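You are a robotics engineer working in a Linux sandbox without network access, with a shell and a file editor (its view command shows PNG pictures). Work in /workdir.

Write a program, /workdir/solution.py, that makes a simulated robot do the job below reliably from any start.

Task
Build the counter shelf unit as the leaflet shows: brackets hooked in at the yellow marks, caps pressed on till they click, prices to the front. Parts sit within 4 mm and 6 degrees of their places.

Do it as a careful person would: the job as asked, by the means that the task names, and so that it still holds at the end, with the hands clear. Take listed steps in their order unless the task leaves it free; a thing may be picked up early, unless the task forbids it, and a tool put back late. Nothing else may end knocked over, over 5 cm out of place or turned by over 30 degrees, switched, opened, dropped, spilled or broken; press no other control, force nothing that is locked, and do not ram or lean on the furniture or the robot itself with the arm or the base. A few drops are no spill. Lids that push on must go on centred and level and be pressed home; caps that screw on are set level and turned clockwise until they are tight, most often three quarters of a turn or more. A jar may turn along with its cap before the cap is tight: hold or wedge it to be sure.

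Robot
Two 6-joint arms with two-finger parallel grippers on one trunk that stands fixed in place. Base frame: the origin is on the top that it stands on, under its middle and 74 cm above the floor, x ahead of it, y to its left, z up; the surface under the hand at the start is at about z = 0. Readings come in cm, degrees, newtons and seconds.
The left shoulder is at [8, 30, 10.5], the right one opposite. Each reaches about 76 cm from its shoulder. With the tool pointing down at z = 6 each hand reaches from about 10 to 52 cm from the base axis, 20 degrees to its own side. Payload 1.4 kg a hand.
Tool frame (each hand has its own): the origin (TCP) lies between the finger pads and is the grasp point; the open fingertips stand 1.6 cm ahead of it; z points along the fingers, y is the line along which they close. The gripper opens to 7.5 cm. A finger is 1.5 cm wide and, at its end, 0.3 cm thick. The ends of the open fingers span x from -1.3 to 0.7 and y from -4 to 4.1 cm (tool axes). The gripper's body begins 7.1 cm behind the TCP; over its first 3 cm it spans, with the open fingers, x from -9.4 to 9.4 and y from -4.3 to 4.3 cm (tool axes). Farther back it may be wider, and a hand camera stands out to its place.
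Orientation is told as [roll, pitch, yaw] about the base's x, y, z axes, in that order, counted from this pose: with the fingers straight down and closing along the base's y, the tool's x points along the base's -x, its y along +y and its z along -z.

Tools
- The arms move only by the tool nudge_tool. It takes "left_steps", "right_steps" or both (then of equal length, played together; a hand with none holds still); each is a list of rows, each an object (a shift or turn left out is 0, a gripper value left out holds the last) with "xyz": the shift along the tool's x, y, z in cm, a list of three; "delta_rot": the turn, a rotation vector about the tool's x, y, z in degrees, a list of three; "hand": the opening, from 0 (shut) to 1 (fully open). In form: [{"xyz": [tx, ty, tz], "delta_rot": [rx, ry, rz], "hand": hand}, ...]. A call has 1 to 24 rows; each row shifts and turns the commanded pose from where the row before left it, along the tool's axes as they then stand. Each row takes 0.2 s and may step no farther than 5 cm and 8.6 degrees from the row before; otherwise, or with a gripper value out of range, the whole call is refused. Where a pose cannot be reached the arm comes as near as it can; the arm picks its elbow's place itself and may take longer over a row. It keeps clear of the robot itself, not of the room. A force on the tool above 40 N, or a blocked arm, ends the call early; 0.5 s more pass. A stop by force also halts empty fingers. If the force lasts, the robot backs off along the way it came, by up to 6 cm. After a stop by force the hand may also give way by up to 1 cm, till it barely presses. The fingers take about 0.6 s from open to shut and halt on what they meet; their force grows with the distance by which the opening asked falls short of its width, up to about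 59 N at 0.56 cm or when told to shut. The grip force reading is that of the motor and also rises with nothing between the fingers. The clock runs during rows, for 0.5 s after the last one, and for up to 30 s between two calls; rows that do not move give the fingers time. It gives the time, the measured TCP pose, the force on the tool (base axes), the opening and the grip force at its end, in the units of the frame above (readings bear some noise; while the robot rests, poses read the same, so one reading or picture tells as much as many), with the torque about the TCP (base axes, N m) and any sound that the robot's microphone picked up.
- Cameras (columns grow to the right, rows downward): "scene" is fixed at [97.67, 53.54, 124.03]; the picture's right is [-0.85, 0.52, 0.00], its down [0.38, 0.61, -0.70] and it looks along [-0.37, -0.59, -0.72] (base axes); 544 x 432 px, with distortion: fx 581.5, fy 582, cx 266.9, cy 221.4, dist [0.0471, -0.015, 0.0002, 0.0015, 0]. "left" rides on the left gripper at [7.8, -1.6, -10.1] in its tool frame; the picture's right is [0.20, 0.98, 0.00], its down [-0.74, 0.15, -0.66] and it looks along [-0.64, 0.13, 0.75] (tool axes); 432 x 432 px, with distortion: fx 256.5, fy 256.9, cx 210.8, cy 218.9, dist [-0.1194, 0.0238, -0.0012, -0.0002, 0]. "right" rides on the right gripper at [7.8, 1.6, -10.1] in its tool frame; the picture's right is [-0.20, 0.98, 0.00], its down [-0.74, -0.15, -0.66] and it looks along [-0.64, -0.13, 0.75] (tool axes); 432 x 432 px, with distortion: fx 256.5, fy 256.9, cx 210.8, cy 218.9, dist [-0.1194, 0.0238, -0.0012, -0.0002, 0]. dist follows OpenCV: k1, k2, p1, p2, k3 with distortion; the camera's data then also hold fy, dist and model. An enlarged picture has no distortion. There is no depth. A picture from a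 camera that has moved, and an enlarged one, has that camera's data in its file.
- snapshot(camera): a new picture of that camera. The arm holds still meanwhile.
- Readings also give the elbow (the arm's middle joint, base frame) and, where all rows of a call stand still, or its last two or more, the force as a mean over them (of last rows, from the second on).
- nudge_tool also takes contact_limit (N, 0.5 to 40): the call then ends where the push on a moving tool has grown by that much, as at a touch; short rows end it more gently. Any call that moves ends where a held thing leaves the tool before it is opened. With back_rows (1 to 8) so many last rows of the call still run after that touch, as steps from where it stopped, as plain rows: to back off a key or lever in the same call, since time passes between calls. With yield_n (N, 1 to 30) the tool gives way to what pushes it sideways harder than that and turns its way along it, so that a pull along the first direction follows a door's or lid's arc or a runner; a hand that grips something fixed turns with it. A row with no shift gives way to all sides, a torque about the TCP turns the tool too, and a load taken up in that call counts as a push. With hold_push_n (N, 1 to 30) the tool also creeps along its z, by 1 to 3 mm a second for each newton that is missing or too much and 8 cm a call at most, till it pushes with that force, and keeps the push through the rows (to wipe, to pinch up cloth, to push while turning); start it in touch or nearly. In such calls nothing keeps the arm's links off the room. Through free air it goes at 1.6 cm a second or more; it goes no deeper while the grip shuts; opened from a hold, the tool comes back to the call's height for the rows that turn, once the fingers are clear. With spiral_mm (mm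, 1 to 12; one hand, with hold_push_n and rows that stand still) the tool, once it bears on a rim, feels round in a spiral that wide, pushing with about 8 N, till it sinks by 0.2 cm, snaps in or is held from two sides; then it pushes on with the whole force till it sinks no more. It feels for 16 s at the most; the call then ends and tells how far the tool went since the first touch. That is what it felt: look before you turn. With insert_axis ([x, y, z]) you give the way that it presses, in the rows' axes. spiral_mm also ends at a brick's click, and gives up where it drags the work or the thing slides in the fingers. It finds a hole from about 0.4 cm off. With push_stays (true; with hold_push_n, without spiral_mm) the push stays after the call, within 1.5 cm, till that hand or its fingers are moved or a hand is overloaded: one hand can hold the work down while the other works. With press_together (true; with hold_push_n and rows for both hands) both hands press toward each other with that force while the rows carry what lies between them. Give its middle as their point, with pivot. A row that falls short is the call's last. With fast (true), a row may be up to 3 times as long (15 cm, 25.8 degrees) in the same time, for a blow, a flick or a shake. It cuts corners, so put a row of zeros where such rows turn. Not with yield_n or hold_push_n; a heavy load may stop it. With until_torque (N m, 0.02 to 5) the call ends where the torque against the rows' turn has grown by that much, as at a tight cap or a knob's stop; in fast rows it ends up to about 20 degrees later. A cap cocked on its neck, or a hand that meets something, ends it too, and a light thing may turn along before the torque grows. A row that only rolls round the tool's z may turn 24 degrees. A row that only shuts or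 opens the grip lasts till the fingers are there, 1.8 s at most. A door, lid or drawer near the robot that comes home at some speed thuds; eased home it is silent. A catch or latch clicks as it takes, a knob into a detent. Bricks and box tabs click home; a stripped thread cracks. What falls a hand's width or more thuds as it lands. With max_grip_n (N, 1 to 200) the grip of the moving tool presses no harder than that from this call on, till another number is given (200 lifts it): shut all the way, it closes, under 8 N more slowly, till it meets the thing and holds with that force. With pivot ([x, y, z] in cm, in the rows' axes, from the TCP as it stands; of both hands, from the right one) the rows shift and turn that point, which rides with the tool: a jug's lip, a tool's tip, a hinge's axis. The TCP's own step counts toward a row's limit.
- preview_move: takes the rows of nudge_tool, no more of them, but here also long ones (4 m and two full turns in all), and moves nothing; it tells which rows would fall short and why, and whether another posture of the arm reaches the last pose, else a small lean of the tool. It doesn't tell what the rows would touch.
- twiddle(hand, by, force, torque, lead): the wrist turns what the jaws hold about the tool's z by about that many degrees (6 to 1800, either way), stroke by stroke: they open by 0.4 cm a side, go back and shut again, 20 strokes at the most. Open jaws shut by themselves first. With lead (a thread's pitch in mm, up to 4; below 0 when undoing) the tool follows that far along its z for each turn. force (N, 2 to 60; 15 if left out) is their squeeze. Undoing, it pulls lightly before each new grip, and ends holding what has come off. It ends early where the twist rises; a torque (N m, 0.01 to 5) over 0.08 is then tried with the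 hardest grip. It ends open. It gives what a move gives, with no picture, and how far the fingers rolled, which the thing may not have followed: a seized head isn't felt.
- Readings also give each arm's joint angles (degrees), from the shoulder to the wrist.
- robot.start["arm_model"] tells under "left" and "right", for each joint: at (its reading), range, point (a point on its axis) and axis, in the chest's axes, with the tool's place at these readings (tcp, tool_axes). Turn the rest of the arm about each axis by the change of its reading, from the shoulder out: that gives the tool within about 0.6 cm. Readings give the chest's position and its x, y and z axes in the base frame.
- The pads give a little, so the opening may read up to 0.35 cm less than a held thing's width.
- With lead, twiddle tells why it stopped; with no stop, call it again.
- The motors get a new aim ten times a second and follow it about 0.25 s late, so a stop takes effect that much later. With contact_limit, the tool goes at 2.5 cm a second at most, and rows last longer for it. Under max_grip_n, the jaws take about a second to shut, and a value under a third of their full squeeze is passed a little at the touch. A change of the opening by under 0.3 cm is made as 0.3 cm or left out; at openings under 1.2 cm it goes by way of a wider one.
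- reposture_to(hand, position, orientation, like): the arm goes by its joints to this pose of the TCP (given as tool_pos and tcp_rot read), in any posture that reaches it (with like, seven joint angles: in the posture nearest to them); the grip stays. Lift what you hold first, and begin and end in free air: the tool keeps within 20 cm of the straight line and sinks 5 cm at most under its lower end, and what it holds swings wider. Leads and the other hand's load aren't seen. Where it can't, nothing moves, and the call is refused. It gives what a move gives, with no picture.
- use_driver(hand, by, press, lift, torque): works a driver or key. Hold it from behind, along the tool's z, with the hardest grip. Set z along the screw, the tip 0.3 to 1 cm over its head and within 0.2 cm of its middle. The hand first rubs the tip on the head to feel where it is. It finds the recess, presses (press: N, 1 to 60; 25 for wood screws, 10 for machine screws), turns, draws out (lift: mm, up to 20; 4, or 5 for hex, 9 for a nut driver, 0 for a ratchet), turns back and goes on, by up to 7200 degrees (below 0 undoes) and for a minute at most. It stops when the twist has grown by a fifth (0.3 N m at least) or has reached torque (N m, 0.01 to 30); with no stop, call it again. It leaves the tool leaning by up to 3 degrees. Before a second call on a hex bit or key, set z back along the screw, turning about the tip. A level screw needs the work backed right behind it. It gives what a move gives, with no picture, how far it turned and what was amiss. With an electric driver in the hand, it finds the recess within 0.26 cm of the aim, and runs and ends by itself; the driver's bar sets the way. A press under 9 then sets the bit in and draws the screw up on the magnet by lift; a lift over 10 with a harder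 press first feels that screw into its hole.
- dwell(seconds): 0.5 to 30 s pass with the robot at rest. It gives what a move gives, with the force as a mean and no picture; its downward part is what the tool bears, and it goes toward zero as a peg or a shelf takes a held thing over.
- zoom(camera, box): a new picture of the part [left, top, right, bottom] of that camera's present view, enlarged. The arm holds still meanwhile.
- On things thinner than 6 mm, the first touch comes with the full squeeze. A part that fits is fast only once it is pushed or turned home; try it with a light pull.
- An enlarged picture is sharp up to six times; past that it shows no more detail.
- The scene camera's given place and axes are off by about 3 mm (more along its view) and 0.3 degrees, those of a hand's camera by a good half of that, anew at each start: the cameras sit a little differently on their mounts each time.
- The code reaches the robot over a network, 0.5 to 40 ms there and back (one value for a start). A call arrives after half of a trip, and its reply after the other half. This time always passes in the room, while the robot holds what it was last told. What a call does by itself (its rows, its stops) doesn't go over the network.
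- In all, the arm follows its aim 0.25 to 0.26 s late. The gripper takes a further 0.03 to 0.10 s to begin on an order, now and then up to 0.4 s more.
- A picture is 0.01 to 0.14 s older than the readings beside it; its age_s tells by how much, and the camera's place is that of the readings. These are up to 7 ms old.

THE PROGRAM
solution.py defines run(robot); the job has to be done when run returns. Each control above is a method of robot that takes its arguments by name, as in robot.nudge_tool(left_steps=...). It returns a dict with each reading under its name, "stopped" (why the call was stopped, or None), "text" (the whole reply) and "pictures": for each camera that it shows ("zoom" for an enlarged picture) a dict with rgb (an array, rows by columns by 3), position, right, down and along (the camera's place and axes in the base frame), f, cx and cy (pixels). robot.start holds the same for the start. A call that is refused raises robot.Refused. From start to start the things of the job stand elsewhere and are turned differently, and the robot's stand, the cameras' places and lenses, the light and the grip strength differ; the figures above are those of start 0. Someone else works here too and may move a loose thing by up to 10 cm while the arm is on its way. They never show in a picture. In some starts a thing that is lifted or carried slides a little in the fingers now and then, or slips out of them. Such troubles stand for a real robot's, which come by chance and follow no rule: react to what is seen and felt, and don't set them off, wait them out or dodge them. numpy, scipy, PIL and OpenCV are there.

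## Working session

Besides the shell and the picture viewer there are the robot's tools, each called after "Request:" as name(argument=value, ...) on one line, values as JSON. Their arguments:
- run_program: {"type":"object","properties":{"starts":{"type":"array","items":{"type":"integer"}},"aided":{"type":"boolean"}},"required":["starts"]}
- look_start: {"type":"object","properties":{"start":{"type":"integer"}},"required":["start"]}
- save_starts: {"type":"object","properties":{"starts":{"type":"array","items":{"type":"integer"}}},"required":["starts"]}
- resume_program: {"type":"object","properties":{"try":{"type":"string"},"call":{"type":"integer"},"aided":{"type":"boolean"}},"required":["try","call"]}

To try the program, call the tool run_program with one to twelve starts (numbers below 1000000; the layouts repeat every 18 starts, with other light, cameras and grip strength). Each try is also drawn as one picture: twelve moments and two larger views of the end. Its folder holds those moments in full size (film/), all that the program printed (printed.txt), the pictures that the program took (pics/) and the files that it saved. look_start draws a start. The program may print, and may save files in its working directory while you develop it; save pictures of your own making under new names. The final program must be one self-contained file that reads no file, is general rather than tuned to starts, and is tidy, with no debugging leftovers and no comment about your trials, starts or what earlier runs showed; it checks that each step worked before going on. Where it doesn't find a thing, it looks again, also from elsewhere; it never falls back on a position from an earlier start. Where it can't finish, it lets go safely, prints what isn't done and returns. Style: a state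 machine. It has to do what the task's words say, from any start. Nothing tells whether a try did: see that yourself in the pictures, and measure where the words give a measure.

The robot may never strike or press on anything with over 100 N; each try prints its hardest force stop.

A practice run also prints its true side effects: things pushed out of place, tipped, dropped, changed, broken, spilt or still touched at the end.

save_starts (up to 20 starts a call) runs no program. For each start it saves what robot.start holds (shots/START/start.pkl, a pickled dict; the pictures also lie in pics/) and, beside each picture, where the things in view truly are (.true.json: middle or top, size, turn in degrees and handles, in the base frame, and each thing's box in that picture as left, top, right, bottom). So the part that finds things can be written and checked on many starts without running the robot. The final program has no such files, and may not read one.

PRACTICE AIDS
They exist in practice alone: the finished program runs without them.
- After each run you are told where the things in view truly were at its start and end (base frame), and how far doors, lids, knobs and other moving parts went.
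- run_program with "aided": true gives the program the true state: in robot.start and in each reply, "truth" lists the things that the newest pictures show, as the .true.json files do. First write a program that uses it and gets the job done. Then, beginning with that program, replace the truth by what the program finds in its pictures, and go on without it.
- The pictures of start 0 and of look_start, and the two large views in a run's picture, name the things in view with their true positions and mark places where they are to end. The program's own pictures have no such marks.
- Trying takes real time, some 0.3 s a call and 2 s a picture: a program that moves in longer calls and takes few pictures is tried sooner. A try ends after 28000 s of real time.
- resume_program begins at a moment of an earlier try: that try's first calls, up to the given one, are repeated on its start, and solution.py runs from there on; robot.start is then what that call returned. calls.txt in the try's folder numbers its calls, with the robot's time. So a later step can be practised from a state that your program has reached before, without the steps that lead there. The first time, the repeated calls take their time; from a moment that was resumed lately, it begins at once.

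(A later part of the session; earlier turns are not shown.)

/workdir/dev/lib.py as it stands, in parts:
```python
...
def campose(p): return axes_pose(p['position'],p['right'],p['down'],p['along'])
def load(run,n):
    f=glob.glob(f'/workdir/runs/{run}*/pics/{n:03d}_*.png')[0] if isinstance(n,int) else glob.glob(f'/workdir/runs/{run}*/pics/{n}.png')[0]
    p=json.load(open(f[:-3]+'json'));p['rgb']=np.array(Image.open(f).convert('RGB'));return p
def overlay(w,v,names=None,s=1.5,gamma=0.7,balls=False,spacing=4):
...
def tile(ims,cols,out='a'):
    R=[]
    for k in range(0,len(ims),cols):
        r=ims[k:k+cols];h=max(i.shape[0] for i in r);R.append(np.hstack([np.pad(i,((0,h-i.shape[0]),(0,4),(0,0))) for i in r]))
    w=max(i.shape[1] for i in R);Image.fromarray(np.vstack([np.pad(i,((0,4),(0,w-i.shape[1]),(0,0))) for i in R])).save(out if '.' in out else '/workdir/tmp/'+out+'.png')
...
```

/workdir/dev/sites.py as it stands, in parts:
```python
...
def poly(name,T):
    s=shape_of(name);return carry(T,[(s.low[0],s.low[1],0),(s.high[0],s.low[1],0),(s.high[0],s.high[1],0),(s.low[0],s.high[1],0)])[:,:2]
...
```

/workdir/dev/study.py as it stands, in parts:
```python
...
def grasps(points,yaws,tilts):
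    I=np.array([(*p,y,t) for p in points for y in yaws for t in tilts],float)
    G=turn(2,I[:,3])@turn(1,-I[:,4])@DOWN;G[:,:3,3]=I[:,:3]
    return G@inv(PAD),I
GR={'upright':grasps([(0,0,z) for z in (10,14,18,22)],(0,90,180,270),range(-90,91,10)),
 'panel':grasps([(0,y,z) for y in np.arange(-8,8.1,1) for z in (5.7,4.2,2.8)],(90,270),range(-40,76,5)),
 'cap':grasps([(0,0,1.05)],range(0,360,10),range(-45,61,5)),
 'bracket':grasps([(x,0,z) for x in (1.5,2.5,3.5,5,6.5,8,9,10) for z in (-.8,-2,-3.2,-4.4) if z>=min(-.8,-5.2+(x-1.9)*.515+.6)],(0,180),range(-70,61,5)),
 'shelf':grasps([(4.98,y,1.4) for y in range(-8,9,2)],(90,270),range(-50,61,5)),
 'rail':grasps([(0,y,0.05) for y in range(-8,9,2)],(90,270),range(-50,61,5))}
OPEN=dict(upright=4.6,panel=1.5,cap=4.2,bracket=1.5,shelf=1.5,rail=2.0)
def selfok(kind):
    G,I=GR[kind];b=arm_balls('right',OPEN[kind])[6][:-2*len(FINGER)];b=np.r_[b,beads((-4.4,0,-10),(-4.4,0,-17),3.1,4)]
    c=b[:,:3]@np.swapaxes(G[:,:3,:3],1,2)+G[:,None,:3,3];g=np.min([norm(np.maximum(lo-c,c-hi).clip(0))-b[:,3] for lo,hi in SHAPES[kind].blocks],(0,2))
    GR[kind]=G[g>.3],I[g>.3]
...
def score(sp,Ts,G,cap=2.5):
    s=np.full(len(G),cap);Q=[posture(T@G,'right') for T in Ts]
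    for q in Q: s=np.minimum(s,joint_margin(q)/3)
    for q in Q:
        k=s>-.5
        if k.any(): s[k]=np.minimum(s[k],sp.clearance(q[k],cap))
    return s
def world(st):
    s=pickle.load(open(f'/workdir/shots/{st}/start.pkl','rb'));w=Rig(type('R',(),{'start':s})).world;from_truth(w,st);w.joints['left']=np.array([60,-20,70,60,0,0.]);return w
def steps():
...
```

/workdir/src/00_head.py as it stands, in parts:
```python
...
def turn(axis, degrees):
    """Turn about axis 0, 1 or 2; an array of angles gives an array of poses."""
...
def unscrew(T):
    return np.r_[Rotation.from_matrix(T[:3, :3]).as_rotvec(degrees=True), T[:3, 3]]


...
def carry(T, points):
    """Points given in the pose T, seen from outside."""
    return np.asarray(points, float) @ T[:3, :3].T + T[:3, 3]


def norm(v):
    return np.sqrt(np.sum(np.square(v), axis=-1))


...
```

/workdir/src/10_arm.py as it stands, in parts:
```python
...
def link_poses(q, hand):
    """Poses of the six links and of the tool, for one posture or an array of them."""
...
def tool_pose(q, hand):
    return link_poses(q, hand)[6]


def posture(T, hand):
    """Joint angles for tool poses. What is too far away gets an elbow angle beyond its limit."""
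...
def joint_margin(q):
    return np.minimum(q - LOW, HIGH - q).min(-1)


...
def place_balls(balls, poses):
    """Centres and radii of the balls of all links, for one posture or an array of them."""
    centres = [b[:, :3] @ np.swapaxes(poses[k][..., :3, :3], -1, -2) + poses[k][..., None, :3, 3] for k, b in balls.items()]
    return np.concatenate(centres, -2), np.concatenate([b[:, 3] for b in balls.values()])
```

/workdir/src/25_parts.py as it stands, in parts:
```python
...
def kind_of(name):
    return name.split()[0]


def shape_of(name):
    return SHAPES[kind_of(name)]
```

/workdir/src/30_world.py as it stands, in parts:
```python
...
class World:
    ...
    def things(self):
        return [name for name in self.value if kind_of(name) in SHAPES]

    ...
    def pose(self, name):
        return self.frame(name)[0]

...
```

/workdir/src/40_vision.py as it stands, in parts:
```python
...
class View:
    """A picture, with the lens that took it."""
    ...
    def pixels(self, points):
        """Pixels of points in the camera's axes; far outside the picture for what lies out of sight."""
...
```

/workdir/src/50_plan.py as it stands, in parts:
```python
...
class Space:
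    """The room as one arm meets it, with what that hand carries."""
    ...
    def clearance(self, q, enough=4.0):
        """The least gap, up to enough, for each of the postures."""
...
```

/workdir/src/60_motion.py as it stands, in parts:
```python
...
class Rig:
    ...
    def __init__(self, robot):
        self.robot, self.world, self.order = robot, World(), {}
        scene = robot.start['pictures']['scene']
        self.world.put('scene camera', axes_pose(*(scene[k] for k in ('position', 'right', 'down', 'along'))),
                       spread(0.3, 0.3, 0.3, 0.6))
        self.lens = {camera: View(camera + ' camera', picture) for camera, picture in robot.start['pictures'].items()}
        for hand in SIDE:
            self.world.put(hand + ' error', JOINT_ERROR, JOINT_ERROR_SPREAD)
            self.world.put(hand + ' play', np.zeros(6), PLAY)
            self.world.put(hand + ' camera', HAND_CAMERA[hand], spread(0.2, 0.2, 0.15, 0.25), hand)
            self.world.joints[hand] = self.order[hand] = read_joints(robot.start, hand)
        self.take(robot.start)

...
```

View /workdir/tmp/a.png

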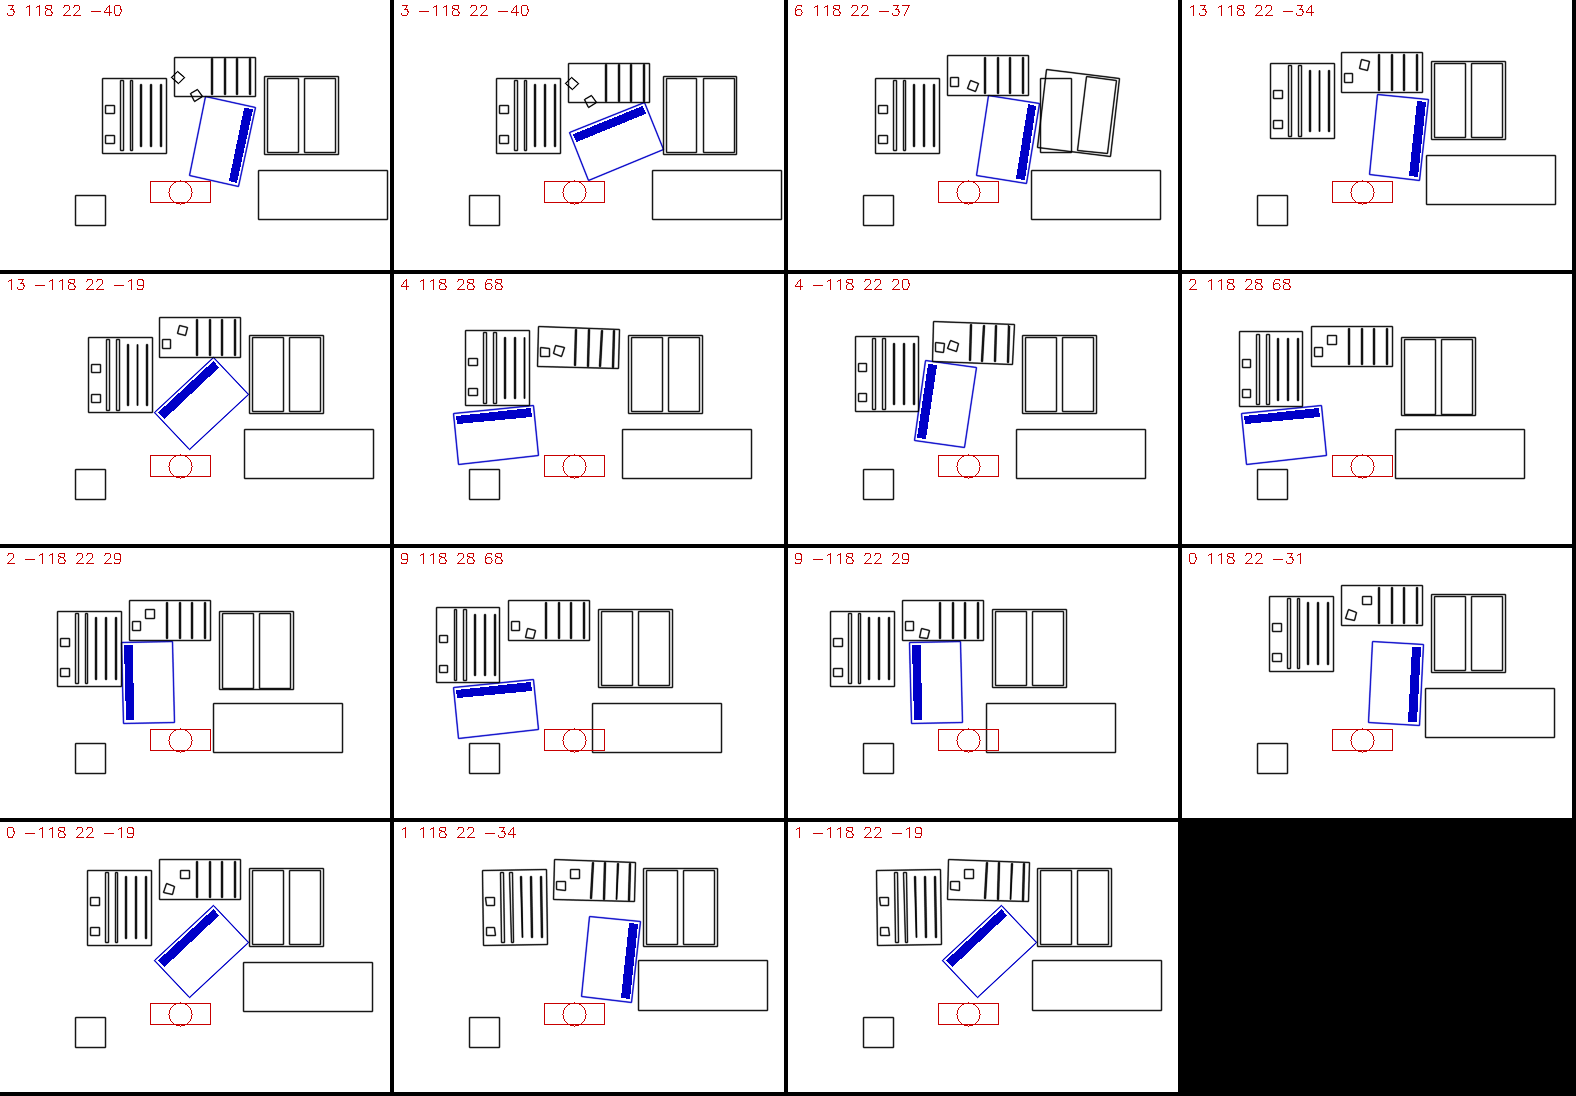

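```bash
cd /workdir/dev && cat > lim.py <<'E'
from study import *
import study as S
def why(sp,w,q,ignore):
    c,r=place_balls(sp.balls,link_poses(q,sp.hand));lab=[(k,tuple(b[i].round(1).tolist())) for k,b in sp.balls.items() for i in range(len(b))];out=[]
    for n in w.things():
        if n in ignore: continue
        p=carry(inv(w.pose(n)),c);g=np.min([norm(np.maximum(lo-p,p-hi).clip(0))-r for lo,hi in shape_of(n).blocks],0);i=g.argmin()
        if g[i]<1.5: out.append((round(float(g[i]),2),n,lab[i]))
    return sorted(out)[:3]
if __name__=='__main__':
  GR['bracket']=grasps([(x,0,-.8) for x in (8,9,9.5,10,10.5)],(0,180),range(-40,41,2));selfok('bracket')
  w=world(4)
  for n in ('rack','tray','board','shelf 1','shelf 2','leaflet','pole','wall','cloth','cap 1','cap 2'): w.value[n]=at(500)
  for r in (22,25,28):
   for f in (33,38,43):
    u=copy.deepcopy(w);B=u.value['base']=at(6+r,-30)@turn(2,f)
    for name,way,lift in steps():
        if name in('panel 1','bracket 1'):
            kind=kind_of(name);G,I=GR[kind];sp=Space(u,'right',OPEN[kind],ignore=[name]);s=score(sp,[B@T for T in way],G);i=s.argmax()
            Q=np.array([posture(B@T@G[i],'right') for T in way]);k=sp.clearance(Q).argmin()
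            print(r,f,name,'%.2f'%s[i],I[i],Q[joint_margin(Q).argmin()].round(),why(sp,u,Q[k],[name]))
        u.value[name]=way[0];u.parent[name]='base'
E
python lim.py
```

```text
22 33 panel 1 -0.54 [  0.   -8.    5.7 270.   45. ] [-10. -17.  75.  88.  31.  37.] [(-0.54, 'upright 1', (6, (-8.4, 2.2, -6.3, 1.2)))]
22 33 bracket 1 0.67 [10.5  0.  -0.8  0.   0. ] [ -4.  24.  78.  78.  -0. -37.] [(0.67, 'upright 1', (6, (8.4, 1.7, -10.9, 1.6)))]
22 38 panel 1 0.44 [  0.   -7.    5.7 270.   45. ] [-10. -19.  76.  86.  29.  33.] [(0.44, 'upright 1', (6, (-8.4, 2.2, -6.3, 1.2))), (0.84, 'upright 2', (6, (8.4, 1.7, -10.9, 1.6)))]
22 38 bracket 1 0.17 [10.5  0.  -0.8  0.   2. ] [ -3.  23.  79.  76.  -1. -41.] [(0.17, 'cap 2', (1, (0.0, 0.0, 18.3, 3.2))), (0.38, 'panel 3', (1, (0.0, 0.0, 18.3, 3.2))), (0.62, 'upright 2', (1, (0.0, 0.0, 18.3, 3.2)))]
22 43 panel 1 0.44 [  0.   -7.    5.7 270.   45. ] [-11. -19.  77.  83.  24.  27.] [(0.44, 'upright 1', (6, (-8.4, 2.2, -6.3, 1.2))), (0.84, 'upright 2', (6, (8.4, 1.7, -10.9, 1.6)))]
22 43 bracket 1 -0.50 [ 10.    0.   -0.8 180.  -14. ] [-18.   4. 107.  62. -12. 120.] [(-2.0, 'cap 1', (4, (0.0, 0.0, -0.5, 3.1))), (-1.6, 'upright 1', (6, (-8.6, 0.0, -9.6, 1.6))), (-0.37, 'panel 2', (6, (-8.6, 0.0, -9.6, 1.6)))]
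25 33 panel 1 -0.35 [  0.   -7.    5.7 270.   45. ] [ -6. -12.  71.  89.  33.  41.] [(0.44, 'upright 1', (6, (-8.4, 2.2, -6.3, 1.2))), (0.84, 'upright 2', (6, (8.4, 1.7, -10.9, 1.6)))]
25 33 bracket 1 0.67 [10.5  0.  -0.8  0.   0. ] [ -4.  32.  67.  82.  -0. -37.] [(0.67, 'upright 1', (6, (8.4, 1.7, -10.9, 1.6)))]
25 38 panel 1 0.44 [  0.   -7.    5.7 270.   45. ] [ -8. -13.  72.  85.  29.  34.] [(0.44, 'upright 1', (6, (-8.4, 2.2, -6.3, 1.2))), (0.84, 'upright 2', (6, (8.4, 1.7, -10.9, 1.6)))]
25 38 bracket 1 0.27 [10.5  0.  -0.8  0.   2. ] [ -3.  30.  68.  80.  -1. -40.] [(0.27, 'upright 1', (6, (8.4, 1.7, -10.9, 1.6))), (1.15, 'cap 2', (1, (0.0, 0.0, 21.0, 3.2)))]
25 43 panel 1 0.44 [  0.   -7.    5.7 270.   45. ] [-10. -13.  73.  82.  25.  28.] [(0.44, 'upright 1', (6, (-8.4, 2.2, -6.3, 1.2))), (0.84, 'upright 2', (6, (8.4, 1.7, -10.9, 1.6)))]
25 43 bracket 1 -0.49 [10.5  0.  -0.8  0.   6. ] [ -2.  27.  72.  76.  -4. -45.] [(-0.49, 'upright 1', (6, (8.4, 1.7, -10.9, 1.6))), (0.79, 'cap 2', (1, (0.0, 0.0, 21.0, 3.2))), (1.2, 'upright 2', (1, (0.0, 0.0, 18.3, 3.2)))]
28 33 panel 1 -0.08 [  0.   -7.    5.7 270.   45. ] [-5. -7. 67. 88. 34. 42.] [(0.44, 'upright 1', (6, (-8.4, 2.2, -6.3, 1.2))), (0.84, 'upright 2', (6, (8.4, 1.7, -10.9, 1.6)))]
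28 33 bracket 1 0.27 [10.5  0.  -0.8  0.   2. ] [ -4.  39.  55.  85.  -1. -37.] [(0.27, 'upright 1', (6, (8.4, 1.7, -10.9, 1.6)))]
28 38 panel 1 0.44 [  0.   -7.    5.7 270.   45. ] [-7. -7. 68. 84. 30. 35.] [(0.44, 'upright 1', (6, (-8.4, 2.2, -6.3, 1.2))), (0.84, 'upright 2', (6, (8.4, 1.7, -10.9, 1.6)))]
28 38 bracket 1 0.24 [10.5  0.  -0.8  0.   2. ] [ -2.  39.  54.  85.  -1. -40.] [(0.24, 'panel 3', (1, (0.0, 0.0, 21.0, 3.2))), (0.32, 'cap 2', (1, (0.0, 0.0, 21.0, 3.2))), (0.59, 'upright 2', (1, (0.0, 0.0, 21.0, 3.2)))]
28 43 panel 1 0.44 [  0.   -7.    5.7 270.   45. ] [-8. -8. 69. 81. 26. 30.] [(0.44, 'upright 1', (6, (-8.4, 2.2, -6.3, 1.2))), (0.84, 'upright 2', (6, (8.4, 1.7, -10.9, 1.6)))]
28 43 bracket 1 -0.49 [10.5  0.  -0.8  0.   6. ] [ -2.  35.  60.  80.  -4. -45.] [(-0.49, 'upright 1', (6, (8.4, 1.7, -10.9, 1.6))), (0.7, 'cap 2', (1, (0.0, 0.0, 21.0, 3.2))), (1.37, 'panel 3', (6, (8.4, 1.7, -10.9, 1.6)))]
```

```bash
cd /workdir/dev && cat > s2.py <<'E'
from study import *
import sys
GR['bracket']=grasps([(x,0,z) for x,z in ((2.5,-.8),(2.5,-2.5),(4,-.8),(4,-2.5),(6,-.8),(6,-2),(8,-.8),(9.8,-.8))],(0,180),range(-110,111,5));selfok('bracket')
def score(sp,Ts,G,cap=2.5):
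    s=np.full(len(G),cap);Q=[posture(T@G,sp.hand) for T in Ts]
    for q in Q: s=np.minimum(s,joint_margin(q)/3)
    for q in Q:
        k=s>-.5
        if k.any(): s[k]=np.minimum(s[k],sp.clearance(q[k],cap))
    return s
def both(w,verbose=False):
    w=copy.deepcopy(w);B=w.pose('base');res=[]
    for name,way,lift in steps():
      if name in w.value:
        if name!='panel 2':
            kind=kind_of(name);G,I=GR[kind];out=''
            for h in SIDE:
                w.joints['right']=np.array([-60,-30,80,60,0,0.]) if h=='left' else np.array([0,0,80,60,0,0.]);w.joints['left']=np.array([60,-20,70,60,0,0.])
                sp=Space(w,h,OPEN[kind],ignore=[name]);b=score(sp,[B@T for T in way],G);P=w.pose(name)
                a=np.max([score(sp,[at(z=z)@P@turn(2,f) for z in (0,lift)],G) for f in ((0,180) if kind=='panel' else (0,))],0)
                if kind=='cap': a=np.array([a[I[:,4]==t].max() for t in I[:,4]])
                s=np.minimum(a,b)
                if verbose: print(name,h,'%.1f'%s.max(),I[s.argmax()],'pick %.1f'%a.max(),I[a.argmax()],'place %.1f'%b.max(),I[b.argmax()],posture(B@way[-1]@G[b.argmax()],h).round())
                if h=='right': out='%4.1f/%4.1f'%(max(s.max(),-9),max(b.max(),-9))
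                elif kind=='upright' or name in('bracket 3','bracket 4'): out='L%4.1f'%b.max()
            res.append(out)
        w.value[name]=way[0];w.parent[name]='base'
    return res
if __name__=='__main__':
    print([s[0][0]+s[0][-1] for s in steps() if s[0]!='panel 2'])
    for st,x,y,f in eval(sys.argv[1]):
        w=world(st);w.value['base']=at(x,y)@turn(2,f)
        from sites import gap,poly,PLATE
        P=poly('base',w.value['base']);g={n:gap(P,poly(n,w.pose(n))) for n in ('tray','board','rack')}
        for n,(d,nn) in g.items():
            if d<0:
                for m in [n]+(['cap 1','cap 2'] if n=='tray' else ['shelf 1','shelf 2'] if n=='board' else []):
                    if m in w.value: w.value[m]=at(*(-d*nn))@w.value[m]
        print(st,x,y,f,' '.join('%4.1f'%max(-v[0],0) for v in g.values()),'%4.1f'%gap(P,PLATE)[0],'|',' '.join(both(w,len(sys.argv)>2)))
E
python s2.py "[(3,24.5,-34.5,90),(3,24.5,-37,85),(3,24.5,-32,90),(6,24.5,-29.5,90),(6,24.5,-32,90),(6,24.5,-35,90),(13,26,-30,90),(13,28.5,-32,90),(4,28.5,-26,90),(4,28.5,-31,90),(2,28.5,-31,90),(2,28.5,-24,90),(9,28.5,-29,90),(9,28.5,-20,90),(0,30.5,-30,90),(0,28,-31,90)]"; python s2.py "[(3,24.5,-34.5,90)]" v
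```

```text
['u1', 'u2', 'p1', 'p3', 'c1', 'c2', 'b1', 'b2', 's1', 'r1', 'b3', 'b4', 's2', 'r2']
3 24.5 -34.5 90  3.7  0.0  0.0  1.4 | L-2.7 L-2.5  0.4/ 0.4  1.5/ 1.5  1.0/ 1.5 -0.3/ 1.2 -1.0/ 2.5 -0.5/-0.2  0.8/ 0.8 -0.1/-0.1 L 2.5 L 0.7 -0.4/ 0.3 -0.2/-0.2
3 24.5 -37 85  4.3  0.0  0.0  1.1 | L-2.7 L-2.5  0.4/ 0.4  1.5/ 1.5  1.0/ 1.5  0.2/ 1.2 -0.7/ 2.5 -0.7/-0.1  1.3/ 1.3  0.0/ 0.0 L 2.5 L 1.4 -1.2/ 0.4  0.2/ 0.4
3 24.5 -32 90  3.7  0.0  1.9  1.4 | L-2.2 L-0.2  0.4/ 0.4  1.5/ 1.5  1.0/ 1.5 -0.5/-0.1 -1.0/ 2.5 -0.7/ 0.4  0.8/ 1.2  0.3/ 0.3 L 2.5 L 2.0  0.0/ 0.7  0.2/ 0.3
6 24.5 -29.5 90  3.7  0.0  0.0  1.4 | L-0.8 L-0.6  0.4/ 0.4  1.1/ 1.1  1.0/ 1.3 -2.4/-2.4 -1.0/ 2.3 -0.9/ 1.1  1.1/ 1.4  0.4/ 0.4 L 2.5 L 2.5  0.2/ 0.7  0.2/ 0.5
6 24.5 -32 90  3.7  0.0  0.0  1.4 | L-2.7 L-0.2  0.4/ 0.4  1.5/ 1.5  1.0/ 1.5 -0.1/-0.1 -0.9/ 2.5 -1.0/ 0.4  0.9/ 1.2  0.1/ 0.1 L 2.5 L 2.0  0.0/ 0.3  0.2/ 0.3
6 24.5 -35 90  3.7  0.0  0.0  1.4 | L-2.7 L-2.6  0.4/ 0.4  1.5/ 1.5  1.0/ 1.5  0.7/ 1.2 -0.6/ 2.5 -0.6/-0.4  0.8/ 0.8 -0.4/-0.4 L 2.5 L 0.4 -0.5/-0.2 -0.2/-0.2
13 26 -30 90  0.2  0.0  0.0  2.9 | L-0.7 L 0.9  0.4/ 0.4  2.1/ 2.1  1.0/ 1.5 -1.0/-1.0 -0.9/ 2.5 -0.7/ 1.4  1.5/ 2.5  1.1/ 1.5 L 2.5 L 2.5  0.1/ 1.8  0.4/ 1.5
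13 28.5 -32 90  2.7  0.0  0.0  5.4 | L-2.7 L 2.5  0.4/ 0.4  2.4/ 2.4  1.0/ 1.5  1.0/ 1.2 -0.9/ 2.5 -1.1/ 1.9  2.3/ 2.5  1.1/ 1.5 L 2.5 L 2.5  1.4/ 2.5  0.4/ 1.5
4 28.5 -26 90  3.3  0.0  0.0  5.4 | L-0.1 L 2.5  0.4/ 0.4  2.5/ 2.5  1.0/ 1.5  0.5/ 1.5 -1.3/ 1.9 -1.2/ 2.1  2.3/ 2.5  1.1/ 1.5 L 2.5 L 2.5  2.3/ 2.5  0.4/ 1.5
4 28.5 -31 90  3.4  0.0  0.0  5.4 | L-2.4 L 2.5  0.4/ 0.4  2.4/ 2.4  1.0/ 1.5  1.0/ 1.2 -0.6/ 2.5 -0.6/ 2.0  2.3/ 2.5  1.1/ 1.5 L 2.5 L 2.5  2.2/ 2.5  0.4/ 1.5
2 28.5 -31 90  2.7  0.0  0.0  5.4 | L-2.4 L 2.5  0.4/ 0.4  2.4/ 2.4  1.0/ 1.5  1.0/ 1.2 -0.6/ 2.5 -0.6/ 2.0  1.5/ 2.5  1.1/ 1.5 L 2.5 L 2.5  2.3/ 2.5  0.4/ 1.5
2 28.5 -24 90  2.7  0.0  0.0  5.4 | L 2.4 L 2.5  0.4/ 0.4  2.5/ 2.5  1.0/ 1.5  0.3/ 1.5 -1.2/ 0.8 -1.2/ 2.1  2.3/ 2.5  1.1/ 1.5 L 2.5 L 2.5  2.3/ 2.5  0.4/ 1.5
9 28.5 -29 90  2.7  0.0  0.0  5.4 | L 1.6 L 2.5  0.3/ 0.3  0.4/ 0.4  1.0/ 1.2  1.0/ 1.0 -0.6/ 1.8 -0.6/ 1.8 -1.2/ 1.5  1.1/ 1.5 L 2.5 L 2.5 -0.2/ 1.5  0.4/ 1.5
9 28.5 -20 90  2.7  0.0  0.0  5.4 | L 2.5 L 2.5  0.4/ 0.4  1.2/ 1.2  1.0/ 1.4  0.4/ 1.1 -1.1/-0.5 -1.3/ 2.1  0.4/ 2.5  1.1/ 1.5 L 2.5 L 2.5 -0.2/ 2.5  0.3/ 1.5
0 30.5 -30 90  0.0  0.0  0.0  7.4 | L-2.7 L 2.5  0.4/ 0.4  2.5/ 2.5  1.0/ 1.5  0.6/ 1.4 -0.9/ 2.5 -1.1/ 2.4  2.3/ 2.5  1.1/ 1.5 L 2.5 L 2.5  2.2/ 2.5  0.4/ 1.5
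0 28 -31 90  0.0  0.0  0.0  4.9 | L-2.4 L 2.5  0.4/ 0.4  2.4/ 2.4  1.0/ 1.5  0.6/ 1.2 -0.9/ 2.5 -0.7/ 1.9  1.8/ 2.5  1.1/ 1.5 L 2.5 L 2.5  0.2/ 2.5  0.4/ 1.5
['u1', 'u2', 'p1', 'p3', 'c1', 'c2', 'b1', 'b2', 's1', 'r1', 'b3', 'b4', 's2', 'r2']
upright 1 right -8.0 [  0.   0.  14. 180. -30.] pick 2.5 [ 0.  0. 14. 90. 60.] place 2.5 [  0.   0.  10.   0. -50.] [ 11.  11. 105.  77.  49. -73.]
upright 1 left -2.7 [  0.   0.  10. 270.  60.] pick 2.5 [  0.   0.  10. 270.  60.] place -2.7 [  0.   0.  10.  90. -70.] [-81.  78.  14.  64. -68. 115.]
upright 2 right -6.1 [  0.   0.  10. 270. -50.] pick 2.5 [ 0.  0. 10.  0. 60.] place -1.8 [  0.   0.  10.   0. -90.] [ 42.  18. 159.  93.  48.  -0.]
upright 2 left -5.3 [  0.   0.  10. 270.  60.] pick 2.5 [ 0.  0. 10.  0. 60.] place -2.5 [  0.   0.  14. 180.  80.] [-82.  50.  51.  -1.   8.   1.]
panel 1 right 0.4 [  0.   -7.    5.7 270.   45. ] pick 2.2 [ 0.  -1.   5.7 90.   5. ] place 0.4 [  0.   -7.    5.7 270.   45. ] [-35. -11.  72.  80. -24. -26.]
panel 1 left -2.7 [  0.   -8.    5.7 270.   45. ] pick 1.6 [ 0.  -3.   5.7 90.  50. ] place -2.7 [  0.   -8.    5.7 270.   45. ] [-76.  57.  14.  96. -43. -71.]
panel 3 right 1.5 [  0.   -8.    5.7 270.   45. ] pick 2.5 [ 0.  -8.   5.7 90.   5. ] place 1.5 [  0.   -8.    5.7 270.   45. ] [-34. -10.  71.  79. -23. -25.]
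panel 3 left -2.7 [  0.   -8.    5.7 270.   45. ] pick -2.7 [  0.   -8.    5.7  90.  -30. ] place -2.7 [  0.   -8.    5.7 270.   45. ] [-76.  57.  14.  96. -43. -71.]
cap 1 right 1.0 [  0.     0.     1.05 220.    45.  ] pick 1.0 [0.   0.   1.05 0.   0.  ] place 1.5 [  0.     0.     1.05 270.    50.  ] [-29. -16.  90.  60. -22. -20.]
cap 1 left -2.7 [  0.     0.     1.05  80.   -45.  ] pick -1.8 [ 0.    0.    1.05  0.   60.  ] place -2.7 [  0.     0.     1.05  80.   -45.  ] [-78.  62.  14.  84. -41. 119.]
cap 2 right -0.3 [  0.     0.     1.05 220.    40.  ] pick 0.5 [ 0.    0.    1.05  0.   -5.  ] place 1.2 [  0.     0.     1.05 210.    55.  ] [-17. -51. 101.  84.  34.  28.]
cap 2 left -2.7 [  0.     0.     1.05  60.   -45.  ] pick -2.7 [  0.     0.     1.05   0.   -45.  ] place -2.7 [  0.     0.     1.05  60.   -45.  ] [-95.  60.  14.  84. -40. 123.]
bracket 1 right -1.0 [ 9.8  0.  -0.8  0.   5. ] pick 0.8 [ 9.8  0.  -0.8  0.   5. ] place 2.5 [  2.5   0.   -0.8   0.  -50. ] [ 21.  21. 107.  75.  46. -60.]
bracket 1 left -2.7 [  2.5   0.   -0.8 180.    0. ] pick -2.7 [  2.5   0.   -0.8   0.  -10. ] place 2.5 [  8.    0.   -0.8 180.   65. ] [-57.  52.  55.  12.  29.  15.]
bracket 2 right -0.5 [ 6.  0. -2.  0.  5.] pick 0.7 [ 9.8  0.  -0.8  0.  10. ] place -0.2 [  9.8   0.   -0.8   0.  -10. ] [ 52. -32. 133.  87.   6. -38.]
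bracket 2 left -2.7 [  2.5   0.   -0.8 180.    5. ] pick -2.7 [  2.5   0.   -0.8   0.  -10. ] place -0.6 [  4.    0.   -0.8 180.   50. ] [-82.  53.  43.  35.   6.   5.]
shelf 1 right 0.8 [  4.98   4.     1.4  270.    30.  ] pick 2.1 [  4.98   4.     1.4   90.   -25.  ] place 0.8 [  4.98   4.     1.4  270.    30.  ] [  6. -48. 131.  67.   3.   5.]
shelf 1 left -2.7 [  4.98  -8.     1.4   90.   -30.  ] pick -2.7 [  4.98  -8.     1.4   90.   -30.  ] place -2.7 [  4.98  -8.     1.4   90.   -30.  ] [-77.  68.  14.  90. -29. 105.]
rail 1 right -0.1 [  0.     8.     0.05 270.    45.  ] pick 1.0 [  0.     8.     0.05  90.   -30.  ] place -0.1 [  0.     8.     0.05 270.    45.  ] [ 36. -67. 130.  78.  24.  27.]
rail 1 left -2.7 [  0.    -8.     0.05  90.   -35.  ] pick 1.1 [  0.     6.     0.05 270.    55.  ] place -2.7 [  0.    -8.     0.05  90.   -35.  ] [-78.  67.  14.  91. -34. 105.]
bracket 3 right -2.8 [ 2.5  0.  -2.5  0.  -5. ] pick -0.1 [ 2.5  0.  -0.8  0.  50. ] place -2.2 [  2.5   0.   -2.5   0.  -25. ] [ 12.   9.  82.  95.  24. -77.]
bracket 3 left -2.7 [  2.5   0.   -0.8 180.   10. ] pick -2.7 [  2.5   0.   -0.8   0.  -10. ] place 2.5 [  4.    0.   -0.8 180.   85. ] [-58.  52.  47.  -3.  32.   3.]
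bracket 4 right -7.0 [ 2.5  0.  -2.5  0.  -5. ] pick 0.1 [ 2.5  0.  -0.8  0.  65. ] place -4.5 [  2.5   0.   -2.5 180.   15. ] [-34. -35. 105. 101.  12.  55.]
bracket 4 left -2.7 [  2.5   0.   -2.5 180.   10. ] pick -2.7 [  2.5   0.   -0.8   0.  -15. ] place 0.7 [  9.8   0.   -0.8 180.   95. ] [-79.  19. 110. -44.  11.  -1.]
shelf 2 right -0.4 [  4.98   2.     1.4  270.    60.  ] pick 0.6 [  4.98   4.     1.4   90.   -35.  ] place 0.3 [  4.98   6.     1.4  270.    55.  ] [ 52. -56. 110.  85.  40.  36.]
shelf 2 left -2.7 [  4.98  -8.     1.4  270.    40.  ] pick -2.7 [  4.98  -8.     1.4   90.   -30.  ] place -2.7 [  4.98  -8.     1.4  270.    40.  ] [-72.  57.  14.  95. -38. -68.]
rail 2 right -0.2 [  0.     6.     0.05 270.    55.  ] pick 0.4 [  0.     8.     0.05 270.    30.  ] place -0.2 [  0.     6.     0.05 270.    55.  ] [ 52. -52. 102.  89.  40.  36.]
rail 2 left -2.7 [  0.    -8.     0.05 270.    45.  ] pick 0.5 [ 0.    8.    0.05 90.   -5.  ] place -2.7 [  0.    -8.     0.05 270.    45.  ] [-74.  55.  14.  95. -43. -68.]
3 24.5 -34.5 90  3.7  0.0  0.0  1.4 | L-2.7 L-2.5  0.4/ 0.4  1.5/ 1.5  1.0/ 1.5 -0.3/ 1.2 -1.0/ 2.5 -0.5/-0.2  0.8/ 0.8 -0.1/-0.1 L 2.5 L 0.7 -0.4/ 0.3 -0.2/-0.2
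```

```bash
cd /workdir && cat runs/010_start5/printed.txt | cut -c1-110 | sed -n 5,48p; tail -5 runs/010_start5/calls.txt | cut -c1-300
```

```text
[-0.17  0.43 -0.09 -0.1  -1.24 -2.3   0.04  0.04  0.37  0.47  0.21  0.2   0.2   0.18]
0 [ 0.08 -0.27 -0.17  0.01 -0.65 -0.4 ] [-0.8, -0.2, -0.8]
0.25 [ 0.32 -0.18 -0.12  0.02 -0.2  -0.29] [-0.1, 0.3, 0.4]
0.5 [ 0.43  0.08 -0.16  0.25  0.24  0.19] [0.5, -0.8, 0.4]
0.75 [0.78 0.41 0.16 0.64 0.51 0.78] [0.9, -0.7, -0.1]
1.0 [0.97 0.79 0.34 0.88 0.45 0.7 ] [-0.3, -0.6, 0.8]
1.25 [1.15 0.91 0.72 0.97 0.73 1.05] [0.8, -0.7, 0.8]
1.5 [1.29 1.21 0.85 1.63 0.92 1.48] [0.0, -0.3, -0.2]
1.75 [1.59 1.22 1.1  1.56 0.96 1.48] [1.7, 0.3, 0.9]
2.0 [1.71 1.56 1.46 1.93 1.24 1.96] [0.5, 0.1, 1.3]
2.25 [1.98 1.69 1.8  2.   1.37 1.93] [-0.2, -0.1, -0.8]
2.5 [2.35 2.36 1.84 2.29 1.87 2.46] [-0.1, -0.1, 0.8]
2.25 [2.25 2.4  1.8  2.33 1.81 2.31] [0.4, 0.6, 0.3]
2.0 [2.14 2.32 1.84 2.24 1.84 2.16] [0.4, 0.3, 0.6]
1.75 [2.03 2.23 1.84 1.97 1.78 2.08] [0.7, -0.4, 0.8]
1.5 [1.8  2.27 1.52 2.06 1.76 1.98] [-1.2, 0.2, -1.1]
1.25 [1.56 2.04 1.2  1.54 1.57 1.73] [2.1, -0.4, -0.2]
1.0 [1.08 1.83 1.17 1.21 1.38 1.24] [1.9, 0.6, 0.6]
0.75 [0.94 1.22 0.87 0.94 1.11 0.77] [1.9, 0.1, 1.0]
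0.5 [0.77 1.24 0.78 1.02 0.95 0.86] [-0.4, -0.2, 0.0]
0.25 [0.53 1.21 0.3  0.98 0.82 0.74] [-0.1, 0.4, -1.3]
0.0 [0.07 0.81 0.3  0.56 0.35 0.07] [-0.4, 0.3, -0.8]
-0.25 [-0.13  0.42  0.07  0.09  0.24 -0.  ] [0.0, 0.1, -0.9]
-0.5 [-0.38  0.06  0.05 -0.17 -0.08 -0.42] [0.0, 0.0, -1.4]
-0.75 [-0.56  0.17 -0.64  0.02 -0.24 -0.27] [-0.7, 0.1, -0.6]
-1.0 [-0.83 -0.54 -0.61 -0.66 -0.58 -0.78] [0.7, -0.3, 0.0]
-1.25 [-1.1  -0.64 -0.69 -0.69 -0.81 -0.86] [-0.2, 0.5, -1.5]
-1.5 [-1.37 -1.13 -0.9  -1.33 -1.16 -1.37] [1.3, -1.2, 0.7]
-1.75 [-1.52 -1.35 -1.18 -1.38 -1.31 -1.28] [0.6, -0.2, -0.2]
-2.0 [-1.74 -1.45 -1.4  -1.58 -1.37 -1.91] [-0.6, -0.1, -1.5]
-2.25 [-1.93 -1.56 -2.   -1.62 -1.58 -1.87] [-1.0, 1.1, -0.3]
-2.5 [-2.45 -1.87 -2.18 -2.15 -2.25 -2.44] [-0.1, 0.8, -0.1]
-2.25 [-2.25 -1.81 -2.24 -2.1  -2.19 -2.34] [1.1, -0.1, 0.3]
-2.0 [-2.15 -1.88 -1.92 -2.17 -2.15 -2.33] [0.5, -1.1, 0.6]
-1.75 [-2.1  -1.89 -1.77 -1.9  -2.18 -1.81] [0.0, 0.1, -0.3]
-1.5 [-1.87 -1.8  -1.78 -1.79 -2.12 -1.77] [0.9, 0.8, 0.3]
-1.25 [-1.46 -1.75 -1.49 -1.61 -1.7  -1.75] [-0.1, 0.0, 0.2]
-1.0 [-1.35 -1.32 -1.3  -1.07 -1.7  -1.28] [-0.4, -0.9, -0.6]
-0.75 [-0.9  -1.18 -1.04 -1.09 -1.28 -1.07] [-0.5, -0.6, -0.5]
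-0.5 [-0.48 -1.1  -0.65 -1.09 -0.79 -0.66] [0.5, -0.2, 1.6]
-0.25 [-0.26 -0.51 -0.6  -0.57 -0.64 -0.43] [-0.2, 0.2, -0.2]
0.0 [-0.04 -0.41 -0.35 -0.49 -0.34 -0.13] [0.3, -0.5, 0.8]
[-0.03 -0.3  -0.45 -0.32 -0.32 -0.04]
[-0.02 -0.36 -0.33 -0.42 -0.36 -0.14]
79 91.8 s nudge_tool
80 92.5 s nudge_tool
81 96.0 s dwell
82 99.5 s dwell
83 103.0 s dwell
```

```bash
cd /workdir/dev && cat > t.py <<'E'
from lib import *
A=[];B=[];C=[]
for st in range(18):
    s=pickle.load(open(f'/workdir/shots/{st}/start.pkl','rb'))
    for h in SIDE:
        j,sg=s[h+'_joint angles'],-SIDE[h];q=np.array([sg*j[0],j[1],j[3],j[4],sg*(j[5]-90),sg*j[6]])
        r,p,y=s[h+'_tcp_rot'];T=at(*s[h+'_tool_pos'])@turn(2,y)@turn(1,p)@turn(0,r)@DOWN
        j=s['arm_model'][h]['at'];q2=np.array([sg*j[0],j[1],j[3],j[4],sg*(j[5]-90),sg*j[6]])
        A.append(unscrew(inv(T)@tool_pose(q2,h)));B.append(q-q2);C.append(unscrew(inv(T@HAND_CAMERA[h])@campose(s['pictures'][h])))
np.set_printoptions(precision=3)
for X in (A,B,C): print(np.mean(X,0),np.std(X,0))
print({k:v for k,v in s.items() if k not in('pictures','arm_model','text')});print({k:v for k,v in s['pictures']['right'].items() if k!='rgb'})
E
python t.py
```

```text
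[ 0.006  0.007 -0.003  0.002 -0.     0.003] [0.029 0.029 0.026 0.011 0.009 0.011]
[ 0.001 -0.004 -0.009 -0.009 -0.012  0.002] [0.033 0.032 0.026 0.034 0.027 0.03 ]
[-0.001 -0.006  0.011  0.007 -0.006  0.001] [0.057 0.062 0.042 0.071 0.065 0.056]
{'stopped': None, 'time_s': 0.0, 'left_tool_pos': [39.62, 29.54, 11.28], 'left_tcp_rot': [-0.4, 1.1, 0.1], 'left_contact_force': [0.2, 0.0, 0.3], 'left_ft_torque': [0.04, 0.03, 0.0], 'left_opening': 7.5, 'left_grasp_force': 0.1, 'left_joint angles': [0.5, 25.4, 0.0, 76.4, 79.4, 89.6, 0.6], 'left_elbow': [19.31, 29.91, 34.4], 'right_tool_pos': [39.86, -29.57, 11.9], 'right_tcp_rot': [0.2, 1.5, -0.5], 'right_contact_force': [-0.2, -0.2, -0.3], 'right_ft_torque': [-0.01, 0.01, 0.04], 'right_opening': 7.5, 'right_grasp_force': 0.0, 'right_joint angles': [0.5, 26.3, 0.0, 73.7, 81.4, 89.7, 1.0], 'right_elbow': [19.71, -29.91, 34.21], 'chest position': [-0.0, -0.0, 10.49], 'chest axes': [[1.0, 0.0, 0.0], [0.0, 1.0, 0.0], [0.0, 0.0, 1.0]]}
{'position': array([ 32.45, -27.86,  22.24]), 'right': array([0.212, 0.977, 0.001]), 'down': array([ 0.754, -0.164,  0.636]), 'along': array([ 0.622, -0.135, -0.771]), 'f': 256.5, 'cx': 210.8, 'cy': 218.9, 'fy': 256.9, 'dist': array([-0.119,  0.024, -0.001, -0.   ,  0.   ]), 'model': 'radial', 'age_s': 0.099}
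```

```bash
cd /workdir/dev && cat > t.py <<'E'
from study import *
ims=[]
for st in (1,13):
    s=pickle.load(open(f'/workdir/shots/{st}/start.pkl','rb'));w=world(st);v=View('scene camera',s['pictures']['scene'])
    im=overlay(w,v,['leaflet','pole','cloth'],1.5,0.5);X=w.pose('wall')[0,3]
    for z in range(0,100,10):
        p=v.pixels(carry(inv(w.pose('scene camera')),[(X,y,z) for y in range(-130,100,10)]))*1.5
        cv2.polylines(im,[p.astype(np.int32)],False,(255,255,0),1,cv2.LINE_AA);cv2.putText(im,str(z),p[0].astype(int).tolist(),0,.4,(255,255,0))
    ims.append(im)
tile(ims,2)
E
python t.py
```

```text
(no output)
```

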